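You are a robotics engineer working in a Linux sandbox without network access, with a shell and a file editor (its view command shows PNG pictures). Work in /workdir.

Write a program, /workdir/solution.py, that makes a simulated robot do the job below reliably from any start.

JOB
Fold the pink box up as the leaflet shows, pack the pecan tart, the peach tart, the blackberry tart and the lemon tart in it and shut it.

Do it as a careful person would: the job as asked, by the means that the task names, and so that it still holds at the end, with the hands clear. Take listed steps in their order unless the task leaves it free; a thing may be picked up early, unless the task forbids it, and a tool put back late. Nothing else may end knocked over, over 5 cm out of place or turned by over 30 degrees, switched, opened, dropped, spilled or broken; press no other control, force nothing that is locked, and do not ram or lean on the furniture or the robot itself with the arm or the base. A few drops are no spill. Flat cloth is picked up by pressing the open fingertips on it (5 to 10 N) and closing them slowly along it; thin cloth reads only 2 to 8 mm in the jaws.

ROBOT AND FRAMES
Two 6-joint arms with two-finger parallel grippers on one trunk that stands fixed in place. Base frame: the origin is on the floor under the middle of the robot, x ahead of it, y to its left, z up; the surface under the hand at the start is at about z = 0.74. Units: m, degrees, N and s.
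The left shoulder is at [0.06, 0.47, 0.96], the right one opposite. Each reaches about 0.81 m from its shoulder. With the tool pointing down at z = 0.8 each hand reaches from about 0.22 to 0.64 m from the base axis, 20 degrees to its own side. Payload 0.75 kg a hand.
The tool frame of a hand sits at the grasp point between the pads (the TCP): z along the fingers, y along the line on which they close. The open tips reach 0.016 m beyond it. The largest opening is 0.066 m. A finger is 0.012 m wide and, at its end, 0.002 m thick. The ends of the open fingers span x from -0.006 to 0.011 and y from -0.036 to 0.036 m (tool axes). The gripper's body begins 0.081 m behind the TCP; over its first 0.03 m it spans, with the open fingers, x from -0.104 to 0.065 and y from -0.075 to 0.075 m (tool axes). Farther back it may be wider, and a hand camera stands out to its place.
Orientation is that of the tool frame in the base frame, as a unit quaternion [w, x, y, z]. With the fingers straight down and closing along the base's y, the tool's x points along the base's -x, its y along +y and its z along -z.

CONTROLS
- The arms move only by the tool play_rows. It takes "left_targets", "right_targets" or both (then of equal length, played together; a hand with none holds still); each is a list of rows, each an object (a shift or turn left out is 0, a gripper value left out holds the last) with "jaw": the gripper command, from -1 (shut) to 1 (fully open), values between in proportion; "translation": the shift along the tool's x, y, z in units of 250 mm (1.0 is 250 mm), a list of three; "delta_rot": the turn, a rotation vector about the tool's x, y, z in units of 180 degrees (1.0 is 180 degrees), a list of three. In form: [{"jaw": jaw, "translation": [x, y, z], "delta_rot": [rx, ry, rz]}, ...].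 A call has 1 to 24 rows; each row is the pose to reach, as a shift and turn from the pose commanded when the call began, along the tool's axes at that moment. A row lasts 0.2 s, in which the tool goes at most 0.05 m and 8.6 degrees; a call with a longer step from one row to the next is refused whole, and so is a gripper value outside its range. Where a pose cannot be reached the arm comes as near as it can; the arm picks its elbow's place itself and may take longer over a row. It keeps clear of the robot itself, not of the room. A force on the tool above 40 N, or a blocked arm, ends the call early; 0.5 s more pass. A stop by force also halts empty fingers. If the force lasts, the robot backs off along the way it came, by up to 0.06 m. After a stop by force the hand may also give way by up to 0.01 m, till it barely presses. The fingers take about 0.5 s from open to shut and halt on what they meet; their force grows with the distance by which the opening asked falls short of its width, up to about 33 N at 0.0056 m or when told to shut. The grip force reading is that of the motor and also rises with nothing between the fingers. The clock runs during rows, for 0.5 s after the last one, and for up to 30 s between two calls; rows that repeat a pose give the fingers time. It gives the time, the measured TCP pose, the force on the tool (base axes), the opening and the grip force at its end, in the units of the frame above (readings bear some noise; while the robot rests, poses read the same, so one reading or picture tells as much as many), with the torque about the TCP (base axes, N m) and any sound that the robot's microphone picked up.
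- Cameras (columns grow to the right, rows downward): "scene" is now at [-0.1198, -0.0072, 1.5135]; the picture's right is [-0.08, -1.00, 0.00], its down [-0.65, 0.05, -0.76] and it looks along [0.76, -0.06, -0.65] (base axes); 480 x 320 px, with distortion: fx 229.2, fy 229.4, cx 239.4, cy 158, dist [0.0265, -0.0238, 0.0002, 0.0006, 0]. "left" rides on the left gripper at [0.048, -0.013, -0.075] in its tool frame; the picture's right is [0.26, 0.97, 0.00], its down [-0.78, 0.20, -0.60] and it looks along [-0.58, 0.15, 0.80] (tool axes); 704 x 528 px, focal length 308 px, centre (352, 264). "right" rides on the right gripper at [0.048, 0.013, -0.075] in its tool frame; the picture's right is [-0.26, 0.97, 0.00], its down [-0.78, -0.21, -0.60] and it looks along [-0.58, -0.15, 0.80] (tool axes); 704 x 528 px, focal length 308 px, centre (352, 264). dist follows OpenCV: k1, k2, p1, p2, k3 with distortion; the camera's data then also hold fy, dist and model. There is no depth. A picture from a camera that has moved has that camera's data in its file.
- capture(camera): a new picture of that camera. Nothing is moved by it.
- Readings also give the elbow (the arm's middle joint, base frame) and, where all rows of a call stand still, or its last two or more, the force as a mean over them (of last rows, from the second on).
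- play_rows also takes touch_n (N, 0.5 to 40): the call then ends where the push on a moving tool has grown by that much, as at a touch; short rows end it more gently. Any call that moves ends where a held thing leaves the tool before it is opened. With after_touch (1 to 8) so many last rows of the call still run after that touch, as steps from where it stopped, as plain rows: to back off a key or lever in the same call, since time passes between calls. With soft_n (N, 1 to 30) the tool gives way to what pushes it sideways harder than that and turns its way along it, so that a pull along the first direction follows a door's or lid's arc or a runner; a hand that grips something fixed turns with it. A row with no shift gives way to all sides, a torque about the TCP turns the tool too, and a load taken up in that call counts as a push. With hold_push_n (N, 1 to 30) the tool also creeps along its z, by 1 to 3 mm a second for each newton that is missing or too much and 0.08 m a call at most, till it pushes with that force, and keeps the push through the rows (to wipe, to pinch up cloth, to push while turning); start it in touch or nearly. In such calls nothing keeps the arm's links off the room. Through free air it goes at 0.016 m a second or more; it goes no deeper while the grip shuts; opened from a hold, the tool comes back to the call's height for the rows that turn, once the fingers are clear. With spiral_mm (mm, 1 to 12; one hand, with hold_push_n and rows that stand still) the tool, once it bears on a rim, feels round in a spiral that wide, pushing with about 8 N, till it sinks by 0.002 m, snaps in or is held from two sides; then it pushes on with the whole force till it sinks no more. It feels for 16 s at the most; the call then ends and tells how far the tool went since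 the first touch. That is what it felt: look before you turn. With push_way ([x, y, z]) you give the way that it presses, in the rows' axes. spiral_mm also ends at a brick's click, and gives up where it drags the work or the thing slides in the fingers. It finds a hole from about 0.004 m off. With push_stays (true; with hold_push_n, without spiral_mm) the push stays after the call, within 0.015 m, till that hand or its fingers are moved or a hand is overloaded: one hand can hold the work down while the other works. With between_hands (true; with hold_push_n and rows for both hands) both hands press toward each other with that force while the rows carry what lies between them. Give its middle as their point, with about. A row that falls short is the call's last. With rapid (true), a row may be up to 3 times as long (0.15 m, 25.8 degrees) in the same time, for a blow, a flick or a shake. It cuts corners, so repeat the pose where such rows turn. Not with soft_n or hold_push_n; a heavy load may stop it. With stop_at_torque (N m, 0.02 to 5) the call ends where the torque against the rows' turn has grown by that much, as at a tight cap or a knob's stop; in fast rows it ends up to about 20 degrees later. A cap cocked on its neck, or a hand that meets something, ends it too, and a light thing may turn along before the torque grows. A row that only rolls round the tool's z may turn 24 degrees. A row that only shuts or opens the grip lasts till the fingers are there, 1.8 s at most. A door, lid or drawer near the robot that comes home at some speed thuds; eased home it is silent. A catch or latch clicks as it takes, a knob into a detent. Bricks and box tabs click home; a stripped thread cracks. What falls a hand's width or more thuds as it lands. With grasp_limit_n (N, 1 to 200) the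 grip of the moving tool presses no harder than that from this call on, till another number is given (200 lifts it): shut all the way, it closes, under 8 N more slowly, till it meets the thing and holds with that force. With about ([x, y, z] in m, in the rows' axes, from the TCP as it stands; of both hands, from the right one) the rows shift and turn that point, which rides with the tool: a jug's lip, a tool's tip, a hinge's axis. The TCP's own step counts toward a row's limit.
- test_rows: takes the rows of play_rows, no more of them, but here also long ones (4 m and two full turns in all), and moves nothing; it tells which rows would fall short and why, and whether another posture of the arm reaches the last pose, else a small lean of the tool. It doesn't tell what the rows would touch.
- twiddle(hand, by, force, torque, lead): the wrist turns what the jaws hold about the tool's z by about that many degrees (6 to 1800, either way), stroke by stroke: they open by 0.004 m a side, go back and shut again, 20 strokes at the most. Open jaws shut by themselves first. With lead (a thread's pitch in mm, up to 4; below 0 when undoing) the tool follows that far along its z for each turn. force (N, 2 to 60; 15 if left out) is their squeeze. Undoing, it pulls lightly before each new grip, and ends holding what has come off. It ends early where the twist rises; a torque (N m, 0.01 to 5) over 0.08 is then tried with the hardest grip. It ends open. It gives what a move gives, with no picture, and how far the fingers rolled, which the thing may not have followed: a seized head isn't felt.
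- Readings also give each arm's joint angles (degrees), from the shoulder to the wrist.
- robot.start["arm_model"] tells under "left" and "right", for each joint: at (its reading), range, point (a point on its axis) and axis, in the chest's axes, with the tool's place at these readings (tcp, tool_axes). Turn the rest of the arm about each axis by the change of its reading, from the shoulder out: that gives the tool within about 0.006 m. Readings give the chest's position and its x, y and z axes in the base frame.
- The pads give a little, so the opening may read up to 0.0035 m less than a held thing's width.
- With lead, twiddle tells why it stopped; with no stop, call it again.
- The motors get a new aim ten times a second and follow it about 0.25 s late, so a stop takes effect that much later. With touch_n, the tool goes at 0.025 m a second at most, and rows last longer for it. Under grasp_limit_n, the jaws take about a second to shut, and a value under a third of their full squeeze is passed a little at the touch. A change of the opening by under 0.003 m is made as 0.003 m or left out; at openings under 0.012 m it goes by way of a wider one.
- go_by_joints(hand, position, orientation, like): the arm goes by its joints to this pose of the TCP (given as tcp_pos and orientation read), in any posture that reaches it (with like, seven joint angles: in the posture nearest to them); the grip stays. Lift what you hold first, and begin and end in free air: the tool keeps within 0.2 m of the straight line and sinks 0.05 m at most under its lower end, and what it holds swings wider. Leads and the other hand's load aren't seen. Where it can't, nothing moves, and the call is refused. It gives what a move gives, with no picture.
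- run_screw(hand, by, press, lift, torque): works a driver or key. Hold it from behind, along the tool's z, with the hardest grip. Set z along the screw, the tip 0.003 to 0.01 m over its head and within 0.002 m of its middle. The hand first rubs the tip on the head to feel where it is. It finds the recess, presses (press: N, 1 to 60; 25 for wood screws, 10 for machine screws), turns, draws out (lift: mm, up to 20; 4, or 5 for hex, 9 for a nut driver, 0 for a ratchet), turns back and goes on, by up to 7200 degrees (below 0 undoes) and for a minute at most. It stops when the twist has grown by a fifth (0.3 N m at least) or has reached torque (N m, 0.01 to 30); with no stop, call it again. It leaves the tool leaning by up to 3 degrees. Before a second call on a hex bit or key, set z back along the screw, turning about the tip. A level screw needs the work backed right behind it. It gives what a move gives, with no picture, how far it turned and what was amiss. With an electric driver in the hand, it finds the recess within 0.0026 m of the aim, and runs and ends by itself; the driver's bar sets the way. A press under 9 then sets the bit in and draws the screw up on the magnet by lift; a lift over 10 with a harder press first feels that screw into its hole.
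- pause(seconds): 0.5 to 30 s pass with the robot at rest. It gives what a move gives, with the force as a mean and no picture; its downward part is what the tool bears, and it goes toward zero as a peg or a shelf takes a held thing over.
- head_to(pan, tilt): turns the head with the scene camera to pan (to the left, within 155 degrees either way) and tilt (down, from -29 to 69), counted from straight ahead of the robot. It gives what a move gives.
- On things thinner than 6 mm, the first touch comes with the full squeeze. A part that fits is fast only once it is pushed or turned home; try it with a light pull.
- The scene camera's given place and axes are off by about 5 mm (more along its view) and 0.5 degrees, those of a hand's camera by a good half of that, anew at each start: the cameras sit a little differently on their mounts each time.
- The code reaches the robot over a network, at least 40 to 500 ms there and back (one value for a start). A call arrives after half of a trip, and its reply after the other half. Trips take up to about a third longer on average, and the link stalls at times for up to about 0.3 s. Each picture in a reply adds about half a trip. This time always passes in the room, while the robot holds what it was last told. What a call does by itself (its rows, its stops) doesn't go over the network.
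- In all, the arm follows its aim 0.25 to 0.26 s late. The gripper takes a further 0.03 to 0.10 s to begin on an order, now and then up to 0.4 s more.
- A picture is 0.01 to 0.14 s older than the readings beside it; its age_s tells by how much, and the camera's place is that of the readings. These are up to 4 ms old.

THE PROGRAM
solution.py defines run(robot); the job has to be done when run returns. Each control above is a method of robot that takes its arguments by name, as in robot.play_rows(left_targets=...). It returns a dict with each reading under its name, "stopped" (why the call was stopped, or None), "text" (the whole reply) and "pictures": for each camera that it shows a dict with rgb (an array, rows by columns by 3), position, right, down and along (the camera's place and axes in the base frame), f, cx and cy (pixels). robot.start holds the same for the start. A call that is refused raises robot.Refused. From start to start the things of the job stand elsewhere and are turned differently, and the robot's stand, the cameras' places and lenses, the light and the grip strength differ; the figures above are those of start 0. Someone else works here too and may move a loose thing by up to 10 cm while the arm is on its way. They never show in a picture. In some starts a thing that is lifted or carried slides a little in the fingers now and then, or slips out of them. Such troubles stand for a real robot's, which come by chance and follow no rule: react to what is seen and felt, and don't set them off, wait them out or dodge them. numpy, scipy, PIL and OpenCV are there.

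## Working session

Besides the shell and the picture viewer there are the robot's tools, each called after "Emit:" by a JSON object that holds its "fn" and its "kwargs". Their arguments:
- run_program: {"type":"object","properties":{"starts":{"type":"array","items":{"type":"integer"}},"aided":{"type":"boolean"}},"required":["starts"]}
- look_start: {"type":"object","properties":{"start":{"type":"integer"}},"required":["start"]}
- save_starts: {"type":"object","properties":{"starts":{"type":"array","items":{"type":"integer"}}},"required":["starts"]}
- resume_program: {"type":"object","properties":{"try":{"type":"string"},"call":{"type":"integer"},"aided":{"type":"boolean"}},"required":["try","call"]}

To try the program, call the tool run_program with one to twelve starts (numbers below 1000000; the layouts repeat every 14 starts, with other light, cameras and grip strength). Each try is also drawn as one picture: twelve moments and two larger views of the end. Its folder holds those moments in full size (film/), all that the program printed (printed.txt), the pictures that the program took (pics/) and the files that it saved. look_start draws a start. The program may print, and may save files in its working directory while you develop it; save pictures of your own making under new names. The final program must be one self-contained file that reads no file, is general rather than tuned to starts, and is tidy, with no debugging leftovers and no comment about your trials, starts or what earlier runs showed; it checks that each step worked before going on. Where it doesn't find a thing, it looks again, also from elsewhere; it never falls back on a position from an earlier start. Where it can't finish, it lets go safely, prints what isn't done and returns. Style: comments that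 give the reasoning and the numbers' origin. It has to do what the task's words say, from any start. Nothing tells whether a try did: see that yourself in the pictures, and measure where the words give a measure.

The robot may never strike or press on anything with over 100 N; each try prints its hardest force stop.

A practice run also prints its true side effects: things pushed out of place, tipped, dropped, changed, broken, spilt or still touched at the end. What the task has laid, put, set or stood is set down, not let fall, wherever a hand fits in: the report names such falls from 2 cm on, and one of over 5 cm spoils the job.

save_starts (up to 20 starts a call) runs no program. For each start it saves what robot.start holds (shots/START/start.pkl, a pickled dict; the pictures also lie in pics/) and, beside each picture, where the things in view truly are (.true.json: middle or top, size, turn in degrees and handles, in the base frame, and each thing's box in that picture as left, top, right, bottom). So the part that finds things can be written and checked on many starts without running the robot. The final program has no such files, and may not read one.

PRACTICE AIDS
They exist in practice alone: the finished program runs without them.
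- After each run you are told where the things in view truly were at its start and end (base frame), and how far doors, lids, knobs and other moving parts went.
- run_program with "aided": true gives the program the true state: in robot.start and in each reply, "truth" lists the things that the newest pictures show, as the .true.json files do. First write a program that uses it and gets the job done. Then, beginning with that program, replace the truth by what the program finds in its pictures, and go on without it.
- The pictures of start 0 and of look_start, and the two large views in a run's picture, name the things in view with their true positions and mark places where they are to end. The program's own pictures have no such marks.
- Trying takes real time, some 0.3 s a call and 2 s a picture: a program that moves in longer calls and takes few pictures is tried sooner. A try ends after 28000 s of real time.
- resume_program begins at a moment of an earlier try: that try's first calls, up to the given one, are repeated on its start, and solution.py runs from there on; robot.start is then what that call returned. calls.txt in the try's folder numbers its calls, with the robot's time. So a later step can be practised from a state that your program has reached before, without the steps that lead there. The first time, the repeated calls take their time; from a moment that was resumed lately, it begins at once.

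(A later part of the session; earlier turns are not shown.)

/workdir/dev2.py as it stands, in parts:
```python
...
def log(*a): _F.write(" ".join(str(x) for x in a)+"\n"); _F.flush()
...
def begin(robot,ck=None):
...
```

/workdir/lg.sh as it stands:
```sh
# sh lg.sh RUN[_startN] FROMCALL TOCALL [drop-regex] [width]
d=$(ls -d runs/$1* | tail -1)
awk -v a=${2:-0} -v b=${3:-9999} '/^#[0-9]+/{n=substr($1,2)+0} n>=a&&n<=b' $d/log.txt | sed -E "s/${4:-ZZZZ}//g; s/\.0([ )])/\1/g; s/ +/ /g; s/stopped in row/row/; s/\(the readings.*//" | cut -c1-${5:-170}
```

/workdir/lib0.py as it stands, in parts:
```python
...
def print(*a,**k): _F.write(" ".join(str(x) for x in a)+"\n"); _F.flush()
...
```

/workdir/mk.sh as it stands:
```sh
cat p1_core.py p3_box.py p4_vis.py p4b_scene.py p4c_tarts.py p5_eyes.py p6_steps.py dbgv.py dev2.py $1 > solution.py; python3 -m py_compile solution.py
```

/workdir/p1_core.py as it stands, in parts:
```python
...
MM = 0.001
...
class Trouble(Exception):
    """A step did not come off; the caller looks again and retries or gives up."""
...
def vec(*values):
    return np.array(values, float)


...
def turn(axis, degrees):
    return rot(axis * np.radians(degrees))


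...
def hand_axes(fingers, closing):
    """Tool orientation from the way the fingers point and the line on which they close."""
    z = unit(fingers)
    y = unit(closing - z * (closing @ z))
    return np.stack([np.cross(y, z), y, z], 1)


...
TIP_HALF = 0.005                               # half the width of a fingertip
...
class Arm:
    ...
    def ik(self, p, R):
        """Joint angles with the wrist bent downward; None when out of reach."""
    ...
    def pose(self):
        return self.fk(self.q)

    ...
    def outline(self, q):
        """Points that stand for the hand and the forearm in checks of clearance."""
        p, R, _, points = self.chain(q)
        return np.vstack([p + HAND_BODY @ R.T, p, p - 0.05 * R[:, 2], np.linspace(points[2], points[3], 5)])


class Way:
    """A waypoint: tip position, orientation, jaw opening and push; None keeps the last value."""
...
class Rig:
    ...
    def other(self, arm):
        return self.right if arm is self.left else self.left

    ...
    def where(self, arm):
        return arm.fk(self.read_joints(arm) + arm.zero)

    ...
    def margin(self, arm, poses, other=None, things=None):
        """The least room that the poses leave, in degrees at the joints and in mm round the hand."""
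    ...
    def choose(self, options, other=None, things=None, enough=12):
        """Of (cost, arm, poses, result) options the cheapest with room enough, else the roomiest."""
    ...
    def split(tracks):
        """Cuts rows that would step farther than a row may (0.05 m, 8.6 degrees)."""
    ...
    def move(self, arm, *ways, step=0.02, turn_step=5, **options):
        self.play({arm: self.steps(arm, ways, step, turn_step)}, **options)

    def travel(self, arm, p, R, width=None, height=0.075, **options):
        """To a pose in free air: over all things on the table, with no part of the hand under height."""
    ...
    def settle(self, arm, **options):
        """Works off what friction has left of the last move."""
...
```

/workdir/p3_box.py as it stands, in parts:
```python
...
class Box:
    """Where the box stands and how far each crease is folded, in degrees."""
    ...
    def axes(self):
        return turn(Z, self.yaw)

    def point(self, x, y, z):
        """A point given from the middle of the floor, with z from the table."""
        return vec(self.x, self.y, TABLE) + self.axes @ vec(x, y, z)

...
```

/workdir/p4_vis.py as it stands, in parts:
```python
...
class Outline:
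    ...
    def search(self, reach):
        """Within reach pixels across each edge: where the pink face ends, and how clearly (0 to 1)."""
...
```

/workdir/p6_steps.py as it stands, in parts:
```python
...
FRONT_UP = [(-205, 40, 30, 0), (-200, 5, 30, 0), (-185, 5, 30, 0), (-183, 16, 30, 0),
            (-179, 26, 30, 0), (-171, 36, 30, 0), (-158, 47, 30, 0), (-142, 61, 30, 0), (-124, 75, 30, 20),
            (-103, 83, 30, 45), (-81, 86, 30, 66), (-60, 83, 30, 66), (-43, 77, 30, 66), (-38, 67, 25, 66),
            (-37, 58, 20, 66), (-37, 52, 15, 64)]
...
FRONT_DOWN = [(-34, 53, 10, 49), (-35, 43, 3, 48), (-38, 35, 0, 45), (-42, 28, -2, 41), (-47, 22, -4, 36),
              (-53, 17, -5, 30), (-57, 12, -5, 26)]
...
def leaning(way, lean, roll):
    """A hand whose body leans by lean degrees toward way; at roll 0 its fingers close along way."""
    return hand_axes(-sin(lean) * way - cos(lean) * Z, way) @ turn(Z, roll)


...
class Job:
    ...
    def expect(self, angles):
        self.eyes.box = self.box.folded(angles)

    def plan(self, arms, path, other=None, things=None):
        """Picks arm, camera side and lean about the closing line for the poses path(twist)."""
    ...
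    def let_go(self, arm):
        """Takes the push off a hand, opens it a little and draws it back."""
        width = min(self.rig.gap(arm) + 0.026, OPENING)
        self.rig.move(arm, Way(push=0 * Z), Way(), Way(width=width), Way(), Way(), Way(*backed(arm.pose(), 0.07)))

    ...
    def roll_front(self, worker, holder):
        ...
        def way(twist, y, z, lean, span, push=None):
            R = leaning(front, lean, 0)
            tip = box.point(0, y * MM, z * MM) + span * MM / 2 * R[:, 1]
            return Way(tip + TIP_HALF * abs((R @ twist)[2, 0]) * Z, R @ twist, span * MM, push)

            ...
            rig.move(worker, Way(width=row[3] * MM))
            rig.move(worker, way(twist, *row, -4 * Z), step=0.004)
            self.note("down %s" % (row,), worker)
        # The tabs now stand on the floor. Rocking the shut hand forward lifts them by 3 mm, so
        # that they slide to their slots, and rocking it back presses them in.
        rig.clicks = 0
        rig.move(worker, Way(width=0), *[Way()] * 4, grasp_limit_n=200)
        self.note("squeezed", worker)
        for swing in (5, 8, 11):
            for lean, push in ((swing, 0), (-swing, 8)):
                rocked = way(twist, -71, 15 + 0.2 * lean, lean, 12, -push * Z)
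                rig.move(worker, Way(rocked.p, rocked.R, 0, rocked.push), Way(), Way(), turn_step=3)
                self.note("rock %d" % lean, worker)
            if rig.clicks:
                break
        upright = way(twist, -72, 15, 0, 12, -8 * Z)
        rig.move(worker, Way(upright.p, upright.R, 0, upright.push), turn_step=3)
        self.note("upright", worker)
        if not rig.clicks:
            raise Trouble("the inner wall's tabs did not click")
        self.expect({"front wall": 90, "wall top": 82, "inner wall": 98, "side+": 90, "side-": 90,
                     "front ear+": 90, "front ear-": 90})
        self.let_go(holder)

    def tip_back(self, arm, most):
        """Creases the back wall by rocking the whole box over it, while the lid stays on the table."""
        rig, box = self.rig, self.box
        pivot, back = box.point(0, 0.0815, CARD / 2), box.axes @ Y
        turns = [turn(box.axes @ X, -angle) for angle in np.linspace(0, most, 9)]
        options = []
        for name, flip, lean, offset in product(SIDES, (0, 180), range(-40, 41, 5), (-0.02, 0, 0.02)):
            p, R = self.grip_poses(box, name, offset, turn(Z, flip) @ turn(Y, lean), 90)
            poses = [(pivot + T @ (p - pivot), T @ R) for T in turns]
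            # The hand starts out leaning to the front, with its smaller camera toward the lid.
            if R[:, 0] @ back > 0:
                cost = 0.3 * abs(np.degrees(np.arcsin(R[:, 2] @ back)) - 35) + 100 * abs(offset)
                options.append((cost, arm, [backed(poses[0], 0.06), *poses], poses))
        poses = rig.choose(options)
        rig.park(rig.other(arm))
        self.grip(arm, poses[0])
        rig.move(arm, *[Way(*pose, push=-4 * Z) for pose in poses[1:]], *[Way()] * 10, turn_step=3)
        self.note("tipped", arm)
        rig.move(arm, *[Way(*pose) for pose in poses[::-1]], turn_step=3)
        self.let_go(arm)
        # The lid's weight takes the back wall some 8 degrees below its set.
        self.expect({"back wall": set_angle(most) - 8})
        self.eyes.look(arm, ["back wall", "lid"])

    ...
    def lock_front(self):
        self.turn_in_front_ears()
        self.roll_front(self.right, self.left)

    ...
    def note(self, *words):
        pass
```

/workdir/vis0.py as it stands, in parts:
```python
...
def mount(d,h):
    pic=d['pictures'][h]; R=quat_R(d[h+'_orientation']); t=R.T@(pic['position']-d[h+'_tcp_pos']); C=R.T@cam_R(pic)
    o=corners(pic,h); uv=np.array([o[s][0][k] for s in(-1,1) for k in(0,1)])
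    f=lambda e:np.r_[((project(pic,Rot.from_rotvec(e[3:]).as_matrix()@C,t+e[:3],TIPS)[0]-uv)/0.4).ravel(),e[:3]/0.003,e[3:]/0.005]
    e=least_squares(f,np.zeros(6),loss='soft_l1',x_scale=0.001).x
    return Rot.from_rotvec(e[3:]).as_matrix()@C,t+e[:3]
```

```bash
cd /workdir; sh lg.sh 092 0 300 'B[W][+-]?=-?[0-9]+' 150
```

```text
(432.2 43.3 0.4) S+=88 S-=80 FE+=83 FE-=84 BE+=-12
LOOK33 (431.7 40.7 0.5) sup 85/104 sd | true (435 45 1) 
#197 grip L e[ 0.3 -1. -0.7] F[-4 4 2] w1.8 (435 44 1) S+=86 S-=90 FE+=83 FE-=84 BE+=-13
#200 tipped L e[ 0.2 -0.6 1.7] F[ 6 -6 0] w1.8 (434 44 0) S+=86 S-=90 FE+=83 FE-=84 BE+=-13 LID=3 TILT5 z0.751
#201 under R e[-0.1 1. 0.3] F[-4 -6 4] w0 (435 46 1) S+=86 S-=90 FE+=83 FE-=84 BE+=-13 LID=2 TILT5 z0.751
#202 set down R e[-2.7 5.1 0.6] F[-4 -5 4] w0 (433 49 1) S+=86 S-=91 FE+=83 FE-=84 BE+=-13 FW=8 WT=4 IW=4
#204 level R e[ 6.4 -2.7 3.2] F[-6 -9 5] w65.8 (436 53 3) S+=87 S-=90 FE+=98 FE-=95 BE+=-13 FW=91 WT=77 IW=12
#208 grip L e[ 1. -1.5 -0.1] F[-5 3 2] w1.8 (435 55 2) S+=91 S-=89 FE+=90 FE-=91 BE+=-13 FW=90 WT=80 IW=9
#209 level R e[ 4.5 -0.1 2.8] F[-3 -5 4] w66 (435 55 2) S+=92 S-=89 FE+=90 FE-=91 BE+=-13 FW=90 WT=80 IW=9
#211 down (-34, 53, 10, 49) R e[ 4.2 -5.1 -1.3] F[-6 -8 3] w49 (435 55 2) S+=92 S-=89 FE+=90 FE-=95 BE+=-13 FW=88 WT=89 IW=8
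#213 down (-35, 43, 3, 48) R e[ 4. -3.2 1.4] F[-4 -9 5] w49 (435 55 2) S+=92 S-=90 FE+=90 FE-=94 BE+=-13 FW=90 WT=98 IW=10
#215 down (-38, 35, 0, 45) R e[ 3.7 -1.1 3.9] F[-6 -8 8] w45 (435 55 2) S+=92 S-=90 FE+=90 FE-=92 BE+=-13 FW=90 WT=99 IW=20
#217 down (-42, 28, -2, 41) R e[2.7 0.7 4.5] F[-7 -8 6] w41 (435 55 2) S+=92 S-=90 FE+=90 FE-=90 BE+=-13 FW=90 WT=99 IW=33
#219 down (-47, 22, -4, 36) R e[-0.5 3.6 3. ] F[-7 -9 6] w36.2 (435 55 2) S+=92 S-=90 FE+=90 FE-=90 BE+=-13 FW=90 WT=99 IW=45
#221 down (-53, 17, -5, 30) R e[-2.8 4.5 1.7] F[-6 -8 4] w30.5 (434 55 2) S+=92 S-=90 FE+=90 FE-=90 BE+=-13 FW=90 WT=98 IW=58
#223 down (-57, 12, -5, 26) R e[-4.4 8.9 1.4] F[10 14 4] w27.2 (434 55 2) S+=92 S-=90 FE+=90 FE-=90 BE+=-13 FW=90 WT=98 IW=60
#224 squeezed R e[-3.4 3.2 1.5] F[-1 -1 5] w8.5 (435 56 2) S+=92 S-=88 FE+=90 FE-=90 BE+=-13 FW=90 WT=73 IW=108
#225 rock 5 R e[-6.8 7.1 -0.7] F[ 9 15 -4] w8.8 (432 52 2) S+=92 S-=88 FE+=90 FE-=90 BE+=-13 FW=90 WT=68 IW=112
#226 rock -5 R e[-6.7 5.5 -0.5] F[-7 -8 8] w8.5 (432 51 2) S+=92 S-=89 FE+=90 FE-=90 BE+=-13 FW=90 WT=79 IW=101
#227 rock 8 R e[-6.8 6.2 -1.4] F[10 16 -7] w9.5 (432 51 2) S+=92 S-=89 FE+=90 FE-=90 BE+=-13 FW=90 WT=72 IW=108
 TEXT 228 heard: click, click
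#228 rock -8 R e[-7. 5.2 -1.1] F[-8 -9 8] w9.2 (431 51 2) S+=92 S-=89 FE+=90 FE-=90 BE+=-13 FW=90 WT=81 IW=99
#229 upright R e[-7.1 6.4 -2.3] F[ 8 13 2] w8.3 (431 51 2) S+=92 S-=89 FE+=90 FE-=90 BE+=-13 FW=90 WT=81 IW=100
#230 DONE (432 51 2) S+=92 S-=89 FE+=90 FE-=90 BE+=-13 FW=90 WT=81 IW=100
#234 sweep back ear+ 156 L e[-0.5 0.4 -0.9] F[-5 4 2] w0 (439 44 1) S+=92 S-=89 FE+=90 FE-=90 BE+=146 FW=90 WT=81 IW=100
LOOK34 (437.3 38.8 0.2) S+=93 BE+=82 sup 145/156 sd 0.4 0.5 | true (439 44 1) S+=92 BE+=82
#240 sweep back ear- 156 L e[3.2 2.6 0.9] F[-2 4 2] w0 (442 41 1) S+=92 S-=89 FE+=90 FE-=90 BE+=82 BE-=147 FW=90 WT=81 IW=100
LOOK35 (439.1 37.8 0.3) S-=90 BE-=83 sup 169/217 sd 0.5 0.6 | true (441 41 1) S-=89 BE-=83
#244 DONE (441 42 1) S+=91 S-=89 FE+=90 FE-=90 BE+=82 BE-=83 FW=90 WT=81 IW=98
```

```bash
cd /workdir; cat > t21.py <<'E'
import re,glob,sys
for d in sorted(sum((glob.glob('runs/%s_*'%a) for a in sys.argv[1:]),[])):
    try: L=open(d+'/log.txt').read().split('\n')
    except: continue
    o=[]
    for i,l in enumerate(L):
        m=re.match(r'#\d+ (set down|level|down \(-57|squeezed|rock -?\d+|upright)',l)
        if 'heard' in l: o.append('CLICK'*l.count('click') or l[-20:])
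        if m:
            g=lambda k:(re.search(r' '+re.escape(k)+r'=(-?\d+)',l) or [0,'--'])[1]
            if m[1]=='set down': o.append('S%s/%s E%s/%s'%(g('S+'),g('S-'),g('FE+'),g('FE-')))
            elif m[1]=='level': o.append('[%s %s/%s]'%(g('S+')+'/'+g('S-'),g('WT'),g('IW')))
            else: o.append('%s/%s'%(g('WT'),g('IW')))
            if m[1]=='upright': break
    print(d[5:],*o)
E
python3 t21.py 086 087 088 089
```

```text
086_start15 S91/81 E96/86 [91/86 70/17] [86/90 74/14] 97/62 72/108 71/109 79/101 77/103 CLICKCLICK 81/99 81/99
086_start17 S90/-- E90/87 [91/85 66/20] [88/90 71/17] 97/62 70/110 68/112 77/103 72/108 CLICKCLICK 81/100 81/100
086_start19 S91/80 E84/91 [91/86 73/15] [88/90 77/12] 97/61 70/110 69/111 78/102 76/104 CLICKCLICK 81/100 81/100
086_start20 S91/81 E95/86 [91/86 70/16] [87/90 76/14] 97/62 70/110 64/116 76/105 62/118 CLICKCLICK 80/100 79/101
086_start23 S91/-- E87/87 [91/86 68/22] [88/90 72/19] 97/62 71/109 69/111 78/102 76/104 CLICKCLICK 81/100 81/100
086_start24 S91/85 E89/81 [91/86 74/12] [88/90 77/10] 98/60 70/111 68/112 78/102 74/106 CLICKCLICK 81/99 81/99
086_start25
087_start23 S91/82 E88/87 [91/87 75/13] [89/91 79/10] 98/59 71/109 70/110 78/102 76/104 CLICKCLICK 81/99 81/99
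087_start25 S90/-- E87/83 [91/82 46/46] [87/91 50/45] 97/63 73/107 71/109 79/101 77/103 CLICKCLICK 81/99 81/99
087_start29 S91/81 E92/87 [91/86 74/14] [88/90 79/10] 87/75 70/110 68/112 78/102 75/105 CLICKCLICK 82/99 81/99
087_start31 S91/-- E96/86 [91/86 71/14] [87/90 76/11] 90/70 73/108 72/108 79/101 CLICKCLICK 79/101 80/101 80/101
087_start35 S91/78 E91/85 [92/83 52/39] [86/90 55/38] 97/63 69/111 68/112 77/103 73/108 CLICKCLICK 81/99 81/99
087_start40 S91/81 E88/84 [92/86 75/16] [88/90 78/14] 97/62 69/110 70/110 CLICKCLICK 79/101 79/101
087_start44 S91/81 E85/82 [91/85 68/20] [88/91 72/16] 97/62 69/111 68/112 77/104 74/106 CLICKCLICK 81/100 81/100
087_start50 S90/-- E86/85 [91/86 74/14] [89/91 79/10] 97/62 73/107 71/109 CLICKCLICK 80/101 80/101
087_start55 S92/82 E87/84 [92/87 77/13] [89/90 82/10] 98/59 70/110 68/112 78/102 74/107 CLICKCLICK 82/99 82/99
087_start61 S92/85 E90/84 [91/87 78/11] [89/90 80/10] 91/70 69/111 68/112 78/103 75/105 CLICKCLICK 81/99 81/99
088_start28 S91/83 E95/82 [91/86 74/14] [88/91 78/11] 97/62 70/110 68/112 80/101 CLICKCLICK 79/101 80/101 80/101
088_start30 S91/84 E95/82 [91/86 74/14] [87/91 78/11] 97/62 70/110 68/112 CLICKCLICK 81/100 81/100
088_start32
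088_start34 S91/85 E93/80 [91/86 72/16] [87/90 77/12] 91/71 70/110 68/112 78/102 75/105 CLICKCLICK 81/99 81/100
088_start38 S91/85 E94/80 [91/86 74/13] [88/90 78/10] 98/59 69/111 67/113 78/103 69/111 CLICKCLICK 81/100 80/100
088_start43 S91/81 E98/84 [92/86 77/14] [87/90 82/11] 97/63 73/107 72/108 CLICKCLICK 80/101 80/101
088_start47 S91/84 E85/82 [91/87 77/12] [90/90 80/10] 98/59 77/89 69/111 CLICKCLICK 80/101 80/101
088_start49 S91/-- E95/83 [91/86 73/14] [87/90 78/10] 96/64 70/110 69/111 79/102 77/103 CLICKCLICK 81/100 81/100
089_start32 S91/80 E81/84 [91/86 73/16] [89/90 76/13] 97/63 69/111 68/112 78/102 74/106 CLICKCLICK 81/99 81/99
089_start62 S91/81 E86/81 [91/85 66/25] [88/90 70/21] 96/63 69/111 68/112 79/102 72/108 CLICKCLICK 81/99 81/99
089_start64 S90/83 E88/84 [91/86 75/13] [89/90 79/10] 98/59 71/109 70/110 78/102 76/104 CLICKCLICK 81/99 81/99
089_start66 S91/81 E88/84 [91/85 68/16] [88/90 73/14] 97/61 71/109 70/110 79/102 76/104 CLICKCLICK 81/99 81/99
089_start68 S91/79 E92/86 [91/83 54/36] [85/90 57/34] 97/62 69/111 68/112 77/104 75/106 CLICKCLICK 80/100 80/100
089_start69 S90/-- E88/85 [91/86 73/16] [88/91 76/13] 97/60 73/108 71/109 CLICKCLICK 80/101 80/101
089_start71 S91/79 E83/85 [91/80 32/60] [90/90 34/60] 36/126 58/122 58/121 61/119 58/121 61/118 56/120 61/118 60/120
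089_start73 S91/83 E90/85 [92/87 85/13] [88/90 88/10] 96/63 77/90 69/111 CLICKCLICK 79/101 79/101
089_start74 S91/81 E84/86 [91/87 82/13] [88/90 86/10] 96/63 69/111 68/112 78/102 75/105 CLICKCLICK 81/100 81/100
089_start77 S91/80 E91/86 [91/85 64/22] [88/90 69/20] 97/62 69/111 68/112 77/104 75/105 CLICKCLICK 80/100 80/100
089_start81 S91/-- E98/79 [91/81 38/54] [83/91 40/55] 47/114 58/121 59/121 60/119 59/120 61/119 56/120 61/119 60/119
089_start84 S91/83 E88/81 [91/87 74/17] [88/91 77/14] 98/59 70/110 68/112 CLICKCLICK 80/101 79/101
```

```bash
cd /workdir; cat > e3.py <<'E'
def main(robot):
    j,done=begin(robot,'089_start71/ck_2.pkl')
    j.expect({'side-':89})
    try: j.lock_front(); j.note('DONE'); return
    except Trouble as t: log(t)
    rig=j.rig; worker,holder=j.right,j.left
    box=j.box; front=box.axes@-Y
    p0,R0=worker.pose()
    def rock(lean,z,width,push):
        T=turn(box.axes@X,lean)
        return Way(p0+(z-15)*MM*Z,T@R0,width,-push*Z)
    for z,a in ((15,12),(30,12),(30,18),(38,22)):
        rig.move(worker,Way(width=0.02),Way(),Way(push=0*Z))
        rig.move(worker,rock(a,z,0.02,0),Way(),turn_step=3)
        rig.move(worker,Way(width=0),*[Way()]*4)
        j.note('regrip %d %d'%(z,a),worker)
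        rig.move(worker,rock(0,z,0,8),Way(),turn_step=3)
        j.note('mid',worker)
        rig.move(worker,rock(-11,z,0,12),Way(),Way(),turn_step=3)
        j.note('back',worker)
        rig.move(worker,rock(0,z,0,8),Way(),turn_step=3)
        j.note('mid',worker)
        if rig.clicks: break
E
sh mk.sh e3.py
```

```text
(no output)
```

Emit:
{"fn": "resume_program", "kwargs": {"try": "089_start71", "call": 192, "aided": true}}

```text
start 71: the program ran to its end; ended at 566 s after 66 calls; force stops 0; side effects: tart box front is still touched; tart box inner is still touched; tart box left side is still touched; picture: runs/093_start71/film.png
truly, at the start (base frame, m): pink box middle [0.434, 0.19, 0.741], turned -159.0 degrees; pecan tart middle [0.645, -0.215, 0.755], turned -143.0 degrees; pink box inside top [0.435, 0.189, 0.743], turned -159.0 degrees; peach tart middle [0.58, -0.264, 0.755], turned -106.0 degrees; blackberry tart middle [0.699, -0.287, 0.755], turned -69.0 degrees; lemon tart middle [0.634, -0.336, 0.755], turned -32.0 degrees; pink box right back ear middle [0.378, 0.054, 0.741], turned to 0.0 degrees (shut 90.0, open 0.0); pink box right side middle [0.339, 0.153, 0.741], turned to -0.0 degrees (shut 90.0, open 0.0); pink box back wall middle [0.473, 0.091, 0.741], turned to -0.0 degrees (shut 90.0, open 0.0); pink box right lid wing middle [0.426, -0.041, 0.741], turned to 0.0 degrees (shut 90.0, open 0.0); pink box lid middle [0.511, -0.004, 0.741], turned to 0.0 degrees (shut 90.0, open 0.0); pink box right front ear middle [0.3, 0.253, 0.741], turned to -0.0 degrees (shut 90.0, open 0.0); pink box front wall middle [0.395, 0.29, 0.741], turned to -0.0 degrees (shut 90.0, open 0.0); pink box left back ear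 middle [0.568, 0.128, 0.741], turned to 0.0 degrees (shut 90.0, open 0.0); pink box left side middle [0.529, 0.228, 0.741], turned to -0.0 degrees (shut 90.0, open 0.0); pink box wall top middle [0.384, 0.317, 0.741], turned to -0.0 degrees (shut 90.0, open 0.0)
truly, at the end (base frame, m): pink box middle [0.426, 0.049, 0.741], turned -1.0 degrees; pecan tart middle [0.645, -0.215, 0.755], turned -143.0 degrees; pink box inside top [0.426, 0.05, 0.743], turned -1.0 degrees; blackberry tart middle [0.699, -0.287, 0.755], turned -69.0 degrees; lemon tart middle [0.634, -0.336, 0.755], turned -32.0 degrees; pink box wall top middle [0.425, -0.03, 0.794], turned to 59.1 degrees (shut 90.0, open 0.0); pink box inner wall middle [0.425, -0.027, 0.771], turned to 120.3 degrees (shut 90.0, open 0.0); pink box front wall middle [0.425, -0.033, 0.767], turned to 90.5 degrees (shut 90.0, open 0.0); pink box left back ear middle [0.352, 0.156, 0.767], turned to 0.2 degrees (shut 90.0, open 0.0); pink box left front ear middle [0.378, -0.029, 0.767], turned to 90.0 degrees (shut 90.0, open 0.0); pink box left side middle [0.35, 0.05, 0.767], turned to 90.1 degrees (shut 90.0, open 0.0); pink box back wall middle [0.428, 0.156, 0.741], turned to 0.1 degrees (shut 90.0, open 0.0); pink box right side middle [0.504, 0.047, 0.767], turned to 88.6 degrees (shut 90.0, open 0.0); pink box left lid wing middle [0.338, 0.262, 0.742], turned to 0.4 degrees (shut 90.0, open 0.0); pink box right back ear middle [0.511, 0.153, 0.767], turned to -12.5 degrees (shut 90.0, open 0.0); pink box lid middle [0.43, 0.258, 0.742], turned to -0.1 degrees (shut 90.0, open 0.0)
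truly, parts that move: pink box right back ear turns from 90 (shut) to 0 (open) degrees: 0 at the start, -12.7 to 0 on the way, -12.5 at the end; pink box right side turns from 90 (shut) to 0 (open) degrees: -0 at the start, -0 to 91.9 on the way, 88.6 at the end; pink box back wall turns from 90 (shut) to 0 (open) degrees: -0 at the start, -0 to 2.5 on the way, 0.1 at the end; pink box right lid wing turns from 90 (shut) to 0 (open) degrees: 0 at the start, 0 to 0.1 on the way, 0.1 at the end; pink box lid turns from 90 (shut) to 0 (open) degrees: 0 at the start, -0.2 to 2.4 on the way, -0.1 at the end; pink box right front ear turns from 90 (shut) to 0 (open) degrees: -0 at the start, -0 to 100.5 on the way, 90 at the end; pink box front wall turns from 90 (shut) to 0 (open) degrees: -0 at the start, -0 to 90.9 on the way, 90.5 at the end; pink box left back ear turns from 90 (shut) to 0 (open) degrees: 0 at the start, 0 to 0.2 on the way, 0.2 at the end
```

```bash
cd /workdir; sh lg.sh 093 203 300 'B[WE][+-]?=-?[0-9]+' 150 | grep -v "down ("
```

```text
#203 set down R e[-2.4 6.8 0.9] F[-4 -4 2] w0 (435 51 1) S+=91 S-=78 FE+=83 FE-=85 FW=8 WT=4 IW=3
#205 level R e[3.2 0.4 5.1] F[-8 -9 6] w65.8 (436 52 1) S+=91 S-=80 FE+=100 FE-=96 FW=91 WT=33 IW=59
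#211 grip L e[-1.1 0.2 -1.6] F[0 0 5] w2 (433 54 2) S+=88 S-=90 FE+=90 FE-=90 FW=90 WT=36 IW=60
#212 level R e[2. 1.8 3.5] F[-3 -5 4] w66 (433 54 2) S+=88 S-=90 FE+=90 FE-=90 FW=90 WT=36 IW=60
#227 squeezed R e[-3.1 1.3 -0.9] F[5 7 7] w8.5 (432 54 1) S+=88 S-=90 FE+=90 FE-=90 FW=91 WT=58 IW=121
#228 rock 5 R e[-7.6 6.2 -2.9] F[ 7 12 -7] w8.8 (430 51 -1) S+=88 S-=90 FE+=90 FE-=90 FW=90 WT=58 IW=121
#229 rock -5 R e[-7.2 5.6 -2.5] F[-8 -8 5] w8.5 (430 51 0) S+=88 S-=90 FE+=90 FE-=90 FW=90 WT=60 IW=119
#230 rock 8 R e[-9.2 5. -4.5] F[ 7 15 -8] w9.7 (429 50 -1) S+=88 S-=90 FE+=90 FE-=90 FW=90 WT=58 IW=121
#231 rock -8 R e[-6.9 4.9 -3.1] F[-7 -8 6] w9 (429 51 1) S+=88 S-=90 FE+=90 FE-=90 FW=90 WT=61 IW=118
#232 rock 11 R e[-9.3 5.6 -5.2] F[10 15 -8] w11.8 (428 49 0) S+=88 S-=90 FE+=90 FE-=90 FW=90 WT=56 IW=121
#233 rock -11 R e[-5.5 5.4 -1.3] F[-6 -7 6] w9.7 (430 51 1) S+=88 S-=90 FE+=90 FE-=90 FW=90 WT=62 IW=118 TILT1 z0.743
#234 upright R e[-7.3 6.7 -5. ] F[ 9 13 1] w8 (429 51 1) S+=88 S-=90 FE+=90 FE-=90 FW=90 WT=60 IW=120
the inner wall's tabs did not click
#237 regrip 15 12 R e[-7.6 7.5 -1.3] F[ 7 14 -1] w13 (428 49 0) S+=88 S-=90 FE+=90 FE-=90 FW=90 WT=54 IW=121
#238 mid R e[-9.1 4.5 -2.5] F[-8 -8 8] w8 (427 49 0) S+=88 S-=90 FE+=90 FE-=90 FW=90 WT=61 IW=119
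#239 back R e[-5.9 5.3 -3.1] F[ -9 -10 7] w10.3 (428 50 1) S+=88 S-=90 FE+=90 FE-=90 FW=90 WT=62 IW=117
#240 mid R e[-6.7 6. -3.5] F[ 9 14 2] w8 (428 50 0) S+=88 S-=90 FE+=90 FE-=90 FW=90 WT=60 IW=120
#243 regrip 30 12 R e[-7.5 6.2 -0.9] F[ 1 6 -1] w11 (427 49 -1) S+=88 S-=91 FE+=90 FE-=90 FW=90 WT=54 IW=122 TILT1 z0.742
#244 mid R e[-7.3 4.9 -2.8] F[-7 -7 6] w8 (427 49 0) S+=88 S-=91 FE+=90 FE-=90 FW=90 WT=61 IW=119
#245 back R e[-5.7 5.4 -3.7] F[-6 -9 10] w9.7 (427 50 0) S+=88 S-=91 FE+=90 FE-=90 FW=90 WT=62 IW=118
#246 mid R e[-6.3 5.5 -4. ] F[ 9 15 1] w8 (427 50 0) S+=88 S-=91 FE+=90 FE-=90 FW=90 WT=59 IW=120
#249 regrip 30 18 R e[-6.3 7.4 0.2] F[ 5 10 0] w13.5 (427 49 0) S+=88 S-=91 FE+=90 FE-=90 FW=90 WT=52 IW=119
#250 mid R e[-7. 4.5 -1.3] F[-7 -7 8] w8 (426 49 -1) S+=88 S-=90 FE+=90 FE-=90 FW=90 WT=61 IW=119
#251 back R e[-6.4 4.4 -2. ] F[ -7 -11 10] w9.7 (427 49 0) S+=88 S-=90 FE+=90 FE-=90 FW=90 WT=62 IW=118
#252 mid R e[-6.4 5. -2.2] F[ 7 11 4] w8 (427 49 0) S+=88 S-=90 FE+=90 FE-=90 FW=90 WT=59 IW=120
#255 regrip 38 22 R e[-6.8 6. 1.8] F[5 9 0] w12.7 (426 48 -1) S+=88 S-=91 FE+=90 FE-=90 FW=90 WT=42 IW=124
#256 mid R e[-6.4 4.3 -0.3] F[-6 -6 7] w8 (426 48 -1) S+=89 S-=90 FE+=90 FE-=90 FW=90 WT=60 IW=119
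#257 back R e[-5.7 4.2 -1.3] F[-8 -9 10] w9.5 (426 49 -1) S+=89 S-=90 FE+=90 FE-=90 FW=90 WT=61 IW=119
#258 mid R e[-5.9 4.6 -1.6] F[ 7 12 4] w8 (426 49 -1) S+=89 S-=90 FE+=90 FE-=90 FW=90 WT=59 IW=120
```

```bash
cd /workdir
python3 - <<'E'
s=open('p6_steps.py').read()
old=s[s.index("        for swing in (5, 8, 11):"):s.index("        if not rig.clicks:\n            raise Trouble(\"the inner wall's tabs")]
new='''        for swing in (5, 8, 11, 8, 11):
            for lean, push in ((swing, 0), (-swing, 8), (0, 8)):
                rocked = way(twist, -71, 15 + 0.2 * lean, lean, 12, -push * Z)
                rig.move(worker, Way(rocked.p, rocked.R, 0, rocked.push), Way(), Way(), turn_step=3)
                self.note("rock %d" % lean, worker)
            if swing == 11 and not rig.clicks:
                self.press_top(holder, worker)
            if rig.clicks:
                break
'''
s=s.replace(old,new)
s=s.replace('''    def tip_back(self, arm, most):''','''    def press_top(self, arm, other):
        """Presses on the wall top beside the other hand, which holds the front wall."""
        rig, box = self.rig, self.box
        self.let_go(arm)
        y = (rig.where(other)[0] - box.point(0, 0, 0)) @ box.axes @ Y
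        options = []
        for x, heading, lean, roll in product((-0.06, 0.06), range(-60, 61, 15), range(20, 51, 5), range(0, 360, 45)):
            R, p = leaning(turn(Z, heading) @ box.axes @ Y, lean, roll), box.point(x, y, 0.057)
            q = arm.ik(p, R)
            if q is not None:
                options.append((0.2 * lean + 3 * abs(q - arm.q).sum(), arm, [(p + 0.04 * Z, R), (p, R)], (p, R)))
        p, R = rig.choose(options, other.outline(other.q), things=np.zeros((0, 3)))
        rig.travel(arm, p + 0.04 * Z, R, 0)
        rig.move(other, Way(width=0.016), Way(push=0 * Z))
        rig.move(arm, Way(p + 0.01 * Z), Way())
        rig.settle(arm)
        self.note("over top %s %s" % (np.round(box.axes.T @ (p - box.point(0, 0, 0)), 3), np.round(R[:, 2], 2)), arm)
        for push in (8, 15, 20, 25):
            rig.move(arm, Way(p), Way(push=-push * Z), *[Way()] * 5, step=0.003)
            self.note("pressed %d" % push, arm)
        rig.move(other, Way(width=0), *[Way()] * 4)
        self.note("resqueezed", other)
        rig.move(arm, Way(push=0 * Z), Way(p + 0.04 * Z))

    def tip_back(self, arm, most):''')
open('p6_steps.py','w').write(s)
E
cat > e3.py <<'E'
def main(robot):
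    j,done=begin(robot,'089_start71/ck_2.pkl')
    j.expect({'side-':89})
    try: j.lock_front(); j.note('DONE'); return
    except Trouble as t: j.note(t)
E
sh mk.sh e3.py
```

```text
(no output)
```

Emit:
{"fn": "resume_program", "kwargs": {"try": "089_start71", "call": 192, "aided": true}}

```text
start 71: the program ran to its end; ended at 526 s after 44 calls; force stops 0; side effects: tart box front is still touched; tart box inner is still touched; picture: runs/094_start71/film.png
truly, at the start (base frame, m): pink box middle [0.434, 0.19, 0.741], turned -159.0 degrees; pecan tart middle [0.645, -0.215, 0.755], turned -143.0 degrees; pink box inside top [0.435, 0.189, 0.743], turned -159.0 degrees; peach tart middle [0.58, -0.264, 0.755], turned -106.0 degrees; blackberry tart middle [0.699, -0.287, 0.755], turned -69.0 degrees; lemon tart middle [0.634, -0.336, 0.755], turned -32.0 degrees; pink box right back ear middle [0.378, 0.054, 0.741], turned to 0.0 degrees (shut 90.0, open 0.0); pink box right side middle [0.339, 0.153, 0.741], turned to -0.0 degrees (shut 90.0, open 0.0); pink box back wall middle [0.473, 0.091, 0.741], turned to -0.0 degrees (shut 90.0, open 0.0); pink box right lid wing middle [0.426, -0.041, 0.741], turned to 0.0 degrees (shut 90.0, open 0.0); pink box lid middle [0.511, -0.004, 0.741], turned to 0.0 degrees (shut 90.0, open 0.0); pink box right front ear middle [0.3, 0.253, 0.741], turned to -0.0 degrees (shut 90.0, open 0.0); pink box front wall middle [0.395, 0.29, 0.741], turned to -0.0 degrees (shut 90.0, open 0.0); pink box left back ear middle [0.568, 0.128, 0.741], turned to 0.0 degrees (shut 90.0, open 0.0); pink box left side middle [0.529, 0.228, 0.741], turned to -0.0 degrees (shut 90.0, open 0.0); pink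 box wall top middle [0.384, 0.317, 0.741], turned to -0.0 degrees (shut 90.0, open 0.0)
truly, at the end (base frame, m): pink box middle [0.431, 0.049, 0.742], turned 1.0 degrees; pecan tart middle [0.645, -0.215, 0.755], turned -143.0 degrees; pink box inside top [0.431, 0.051, 0.743], turned 1.0 degrees; peach tart middle [0.58, -0.264, 0.755], turned -106.0 degrees; blackberry tart middle [0.699, -0.287, 0.755], turned -69.0 degrees; lemon tart middle [0.634, -0.336, 0.755], turned -32.0 degrees; pink box front wall middle [0.432, -0.032, 0.767], turned to 90.5 degrees (shut 90.0, open 0.0); pink box inner wall middle [0.432, -0.026, 0.771], turned to 119.4 degrees (shut 90.0, open 0.0); pink box wall top middle [0.432, -0.029, 0.794], turned to 60.1 degrees (shut 90.0, open 0.0); pink box left front ear middle [0.385, -0.03, 0.767], turned to 90.0 degrees (shut 90.0, open 0.0); pink box left back ear middle [0.352, 0.154, 0.768], turned to 0.2 degrees (shut 90.0, open 0.0); pink box left side middle [0.354, 0.047, 0.767], turned to 89.9 degrees (shut 90.0, open 0.0); pink box right side middle [0.508, 0.05, 0.767], turned to 88.0 degrees (shut 90.0, open 0.0); pink box back wall middle [0.429, 0.156, 0.742], turned to -0.2 degrees (shut 90.0, open 0.0); pink box left lid wing middle [0.335, 0.26, 0.742], turned to 0.2 degrees (shut 90.0, open 0.0); pink box lid middle [0.427, 0.258, 0.742], turned to -0.0 degrees (shut 90.0, open 0.0)
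truly, parts that move: pink box right back ear turns from 90 (shut) to 0 (open) degrees: 0 at the start, -12.7 to 0 on the way, -12.6 at the end; pink box right side turns from 90 (shut) to 0 (open) degrees: -0 at the start, -0 to 91.8 on the way, 88 at the end; pink box back wall turns from 90 (shut) to 0 (open) degrees: -0 at the start, -0.2 to 2.5 on the way, -0.2 at the end; pink box right lid wing turns from 90 (shut) to 0 (open) degrees: 0 at the start, 0 to 0.1 on the way, 0.1 at the end; pink box lid turns from 90 (shut) to 0 (open) degrees: 0 at the start, -0.1 to 2 on the way, -0 at the end; pink box right front ear turns from 90 (shut) to 0 (open) degrees: -0 at the start, -0 to 101.3 on the way, 90 at the end; pink box front wall turns from 90 (shut) to 0 (open) degrees: -0 at the start, -0 to 91 on the way, 90.5 at the end; pink box left back ear turns from 90 (shut) to 0 (open) degrees: 0 at the start, 0 to 0.2 on the way, 0.2 at the end
```

```bash
cd /workdir; sh lg.sh 094 203 300 'B[WE][+-]?=-?[0-9]+' 170 | grep -v "down ("
```

```text
#203 set down R e[-3.1 6.8 0.7] F[-4 -4 2] w0 (434 51 1) S+=91 S-=78 FE+=83 FE-=85 FW=8 WT=4 IW=3
#205 level R e[ 3.8 -0.2 5.4] F[-7 -9 6] w65.8 (435 51 1) S+=91 S-=80 FE+=101 FE-=96 FW=91 WT=32 IW=60
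#209 grip L e[-0. -1.8 0.2] F[-4 4 2] w1.8 (434 52 1) S+=89 S-=90 FE+=90 FE-=90 FW=90 WT=35 IW=60
#210 level R e[3.5 0.4 3.6] F[-3 -6 5] w66 (434 52 1) S+=89 S-=90 FE+=90 FE-=90 FW=90 WT=35 IW=60
#225 squeezed R e[-2.3 -0.1 -0.7] F[-6 -7 4] w8.5 (434 53 1) S+=88 S-=90 FE+=90 FE-=90 FW=91 WT=58 IW=122
#226 rock 5 R e[-6.5 4.8 -3.2] F[ 9 15 -7] w8.8 (432 50 -1) S+=88 S-=90 FE+=90 FE-=90 FW=90 WT=58 IW=121
#227 rock -5 R e[-5.8 4.5 -2.6] F[-5 -6 6] w8.5 (432 50 0) S+=88 S-=90 FE+=90 FE-=90 FW=90 WT=61 IW=119
#228 rock 0 R e[-6. 5. -3.5] F[ 8 13 1] w8 (432 50 0) S+=88 S-=90 FE+=90 FE-=90 FW=90 WT=60 IW=120
#229 rock 8 R e[-7.3 4.9 -4. ] F[10 15 -7] w9.5 (431 49 -1) S+=88 S-=90 FE+=90 FE-=90 FW=90 WT=58 IW=121
#230 rock -8 R e[-6.2 3.8 -3.4] F[ -6 -10 5] w9 (431 50 0) S+=88 S-=90 FE+=90 FE-=90 FW=90 WT=61 IW=118
#231 rock 0 R e[-6.2 4.3 -4.5] F[ 8 12 1] w8 (431 50 0) S+=88 S-=90 FE+=90 FE-=90 FW=90 WT=60 IW=120
#232 rock 11 R e[-8.3 4.6 -5.4] F[10 15 -7] w11.8 (430 48 0) S+=88 S-=90 FE+=90 FE-=90 FW=90 WT=56 IW=121
#233 rock -11 R e[-3.9 4.4 -1. ] F[ -8 -11 6] w10 (432 50 1) S+=88 S-=90 FE+=90 FE-=90 FW=90 WT=62 IW=118 TILT1 z0.743
#234 rock 0 R e[-5.9 4.8 -5. ] F[ 9 13 0] w8 (431 50 1) S+=88 S-=90 FE+=90 FE-=90 FW=90 WT=60 IW=120
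TROUBLE #235 : no way to reach the work @ lock_front roll_front press_top choose
#236 state (431 49 1) S+=88 S-=90 FE+=90 FE-=90 FW=90 WT=60
```

```bash
cd /workdir; cat dry.py | head -30; cat > t22.py <<'E'
import pickle,numpy as np,sys
src=''.join(open(f).read() for f in 'p1_core.py p3_box.py p4_vis.py p4b_scene.py p4c_tarts.py p5_eyes.py p6_steps.py'.split())
exec(src)
def load(ck):
    st=pickle.load(open('runs/'+ck,'rb'))
    class R0: start=st['start']; Refused=Exception
    j=Job(R0)
    for a,d,m in zip(j.rig.arms,st['arms'],st['mount']): a.__dict__.update(d); j.eyes.mount[a]=m
    b=Box(0,0,0); b.__dict__.update(st['box']); j.eyes.box=b; j.eyes.leaflet=st['leaflet']; j.eyes.tray=st['tray']; j.eyes.tarts=st['tarts']
    return j
if __name__=='__main__':
  for ck in ('089_start71','089_start81','089_start69','089_start62','089_start84'):
    j=load(ck+'/ck_2.pkl'); rig=j.rig; box=j.box; worker,arm=j.right,j.left; front=box.axes@-Y
    def way(twist, y, z, lean, span):
        R = leaning(front, lean, 0)
        tip = box.point(0, y * MM, z * MM) + span * MM / 2 * R[:, 1]
        return tip + TIP_HALF * abs((R @ twist)[2, 0]) * Z, R @ twist
    rig.robot=None
    worker.q=worker.ik(vec(0.33,-0.44,0.98),hand_axes(-Z,Y))
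    twist=j.plan([worker],lambda t:[way(t,*r) for r in FRONT_UP+FRONT_DOWN])[1]
    print(ck,twist.round(2).tolist())
    for row in ((-71,15,0,12),(-50,42,25,36),(-50,45,35,40)):
        worker.q=worker.ik(*way(twist,*row)); other=worker.outline(worker.q); res=[]
        for x, heading, lean, roll in product((-0.06, 0.06), range(-60, 61, 20), range(10, 51, 10), range(0, 360, 45)):
            R, p = leaning(turn(Z, heading) @ box.axes @ Y, lean, roll), box.point(x, -0.073, 0.057)
            res.append((round(rig.margin(arm,[(p+0.04*Z,R),(p,R)],other,np.zeros((0,3)))) if arm.ik(p,R) is not None and arm.ik(p+0.04*Z,R) is not None else -99,x,heading,lean,roll)) if np.isfinite(rig.margin(arm,[(p+0.04*Z,R),(p,R)],other,np.zeros((0,3)))) else None
        print('  ',row,sorted(res)[::-1][:5],sum(r[0]>8 for r in res))
E
python3 t22.py
```

```text
from off import *
import sys,traceback,time
from multiprocessing import Pool
BOX={0:(.462,.066,5),1:(.434,.19,-159),2:(.366,.053,-15),3:(.469,.258,24),4:(.392,.07,-31),5:(.477,.072,-9),6:(.468,.009,6),7:(.421,.044,46),8:(.445,.049,1),9:(.473,.034,7),10:(.419,.103,18),11:(.437,.082,-7),12:(.474,.147,179),13:(.35,.053,4)}
LEAF={0:(.655,.09,0),1:(.644,.18,21),2:(.64,.12,3),3:(.648,.136,6),4:(.652,.248,-3),5:(.69,.07,-3),6:(.68,.05,0),7:(.608,.132,0),8:(.70,.02,-13),9:(.70,.09,0),10:(.66,.08,0),11:(.66,.11,-10),12:(.684,.152,-12),13:(.64,.132,0)}
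DET=len(sys.argv)==2
def dry(n):
    st=pickle.load(open('shots/%d/start.pkl'%n,'rb'))
    class R0: start=st
    j=Job(R0); rig,eyes=j.rig,j.eyes; out=[]; worst={}
    eyes.box=Box(*BOX[n]); eyes.leaflet=vec(*LEAF[n][:2],TABLE),turn(Z,LEAF[n][2]); *eyes.tray,_=find_tray(View(st['pictures']['scene']))
    if n==1: eyes.tray=vec(.639,-.275,TABLE),turn(Z,-143)
    tarts=[(k,eyes.tray[0]+eyes.tray[1]@s) for k,s in zip(TARTS,rectangle(-0.043,0.043,-0.043,0.043,0)+(CRUST-TABLE)*Z)]; eyes.tarts=list(tarts)
    def play(plans,**o):
        who='<'.join(f.name for f in traceback.extract_stack()[-4:-1][::-1])
        for a,rows in plans.items():
            ot=rig.other(a); oo=ot.outline(ot.q); th=eyes.things()
            for q,w,_ in rows:
                pts=a.outline(q); p,R=a.fk(q)
                d=dict(leaf=rig.room(pts),plate=np.maximum(pts[:,0]-0.19,pts[:,2]-0.86).min(),other=np.linalg.norm(pts[:,None]-oo[None],axis=2).min()-0.03)
                if d['other']<0.004:
                    D=np.linalg.norm(pts[:,None]-oo[None],axis=2); i,k=np.unravel_index(D.argmin(),D.shape); d['other']=min(hand_room(oo,p,R,w),hand_room(pts,*ot.pose(),0))
                    if DET: print(who,(D.min()*1000).round(),'room %.0f'%(d['other']*1000),i,k,((pts[i]-eyes.box.point(0,0,0))*1000).round(),R[:,2].round(2),R[:,0].round(2),ot.pose()[1][:,2].round(2),ot.pose()[1][:,0].round(2))
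                if who.startswith('travel'): d['things']=hand_room(th,p,R,w)
                for k,v in d.items():
                    if v<0.004: worst[k,who]=min(worst.get((k,who),1),v)
            a.q,a.width,a.push=rows[-1]; rig.clicks=1
    rig.play=play; rig.anchor=lambda a:None; rig.settle=lambda a,**k:None; rig.where=lambda a:a.pose()
    def gap(a):
        f=traceback.extract_stack()[-2].name
089_start71 [[-0.98, -0.0, 0.17], [0.0, -1.0, -0.0], [0.17, 0.0, 0.98]]
   (-71, 15, 0, 12) [(-10, 0.06, -20, 50, 135), (-16, 0.06, -20, 50, 315), (-16, -0.06, 0, 50, 90), (-18, 0.06, -20, 50, 0), (-18, -0.06, 60, 50, 315)] 0
   (-50, 42, 25, 36) [(-2, 0.06, 0, 50, 90), (-4, 0.06, -20, 50, 270), (-4, 0.06, -20, 50, 135), (-4, 0.06, -20, 50, 90), (-4, 0.06, -20, 40, 180)] 0
   (-50, 45, 35, 40) [(13, 0.06, 0, 50, 90), (3, 0.06, 0, 50, 135), (2, 0.06, 0, 50, 0), (0, 0.06, 0, 40, 90), (-1, 0.06, 0, 40, 0)] 1
089_start81 [[-1.0, -0.0, 0.09], [0.0, -1.0, -0.0], [0.09, 0.0, 1.0]]
   (-71, 15, 0, 12) [(-13, -0.06, 60, 50, 315), (-13, -0.06, 60, 50, 270), (-13, -0.06, 60, 50, 180), (-13, -0.06, 60, 50, 135), (-13, -0.06, 60, 50, 45)] 0
   (-50, 42, 25, 36) [(2, 0.06, -20, 50, 90), (1, 0.06, -20, 50, 0), (-4, 0.06, -20, 50, 180), (-5, 0.06, -20, 50, 135), (-6, 0.06, 0, 50, 90)] 0
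   (-50, 45, 35, 40) [(7, 0.06, 0, 50, 90), (4, 0.06, 0, 50, 135), (3, 0.06, -20, 50, 225), (3, 0.06, -20, 50, 135), (2, 0.06, -20, 50, 90)] 0
089_start69 [[-0.98, -0.0, 0.17], [0.0, -1.0, -0.0], [0.17, 0.0, 0.98]]
   (-71, 15, 0, 12) [(-10, 0.06, -20, 50, 135), (-15, 0.06, -20, 50, 180), (-16, 0.06, -20, 50, 315), (-16, -0.06, 0, 50, 90), (-18, 0.06, -20, 50, 0)] 0
   (-50, 42, 25, 36) [(6, 0.06, -20, 50, 90), (4, 0.06, -20, 50, 0), (1, 0.06, -20, 50, 270), (0, 0.06, -20, 40, 90), (-1, 0.06, -20, 50, 315)] 0
   (-50, 45, 35, 40) [(13, 0.06, 0, 50, 90), (6, 0.06, -20, 50, 225), (6, 0.06, -20, 50, 135), (6, 0.06, -20, 50, 90), (5, 0.06, -20, 50, 315)] 1
089_start62 [[-1.0, -0.0, 0.09], [0.0, -1.0, -0.0], [0.09, 0.0, 1.0]]
   (-71, 15, 0, 12) [(-13, -0.06, 60, 50, 315), (-13, -0.06, 60, 50, 270), (-13, -0.06, 60, 50, 180), (-13, -0.06, 60, 50, 135), (-13, -0.06, 60, 50, 45)] 0
   (-50, 42, 25, 36) [(-5, 0.06, -20, 50, 135), (-6, 0.06, 0, 50, 90), (-8, 0.06, -20, 50, 270), (-8, 0.06, -20, 50, 90), (-11, 0.06, 0, 50, 0)] 0
   (-50, 45, 35, 40) [(7, 0.06, 0, 50, 90), (4, 0.06, 0, 50, 135), (-3, 0.06, 0, 40, 90), (-4, 0.06, 0, 50, 0), (-4, 0.06, -20, 50, 225)] 0
089_start84 [[-0.98, -0.0, 0.17], [0.0, -1.0, -0.0], [0.17, 0.0, 0.98]]
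   (-71, 15, 0, 12) [(-10, 0.06, -20, 50, 135), (-16, 0.06, -20, 50, 315), (-16, -0.06, 0, 50, 90), (-18, 0.06, -20, 50, 0), (-18, -0.06, 60, 50, 315)] 0
   (-50, 42, 25, 36) [(-2, 0.06, 0, 50, 90), (-2, 0.06, -20, 50, 270), (-2, 0.06, -20, 50, 90), (-3, 0.06, -20, 40, 180), (-4, 0.06, -20, 50, 135)] 0
   (-50, 45, 35, 40) [(13, 0.06, 0, 50, 90), (3, 0.06, 0, 50, 135), (2, 0.06, 0, 50, 0), (0, 0.06, 0, 40, 90), (0, 0.06, -20, 50, 225)] 1
```

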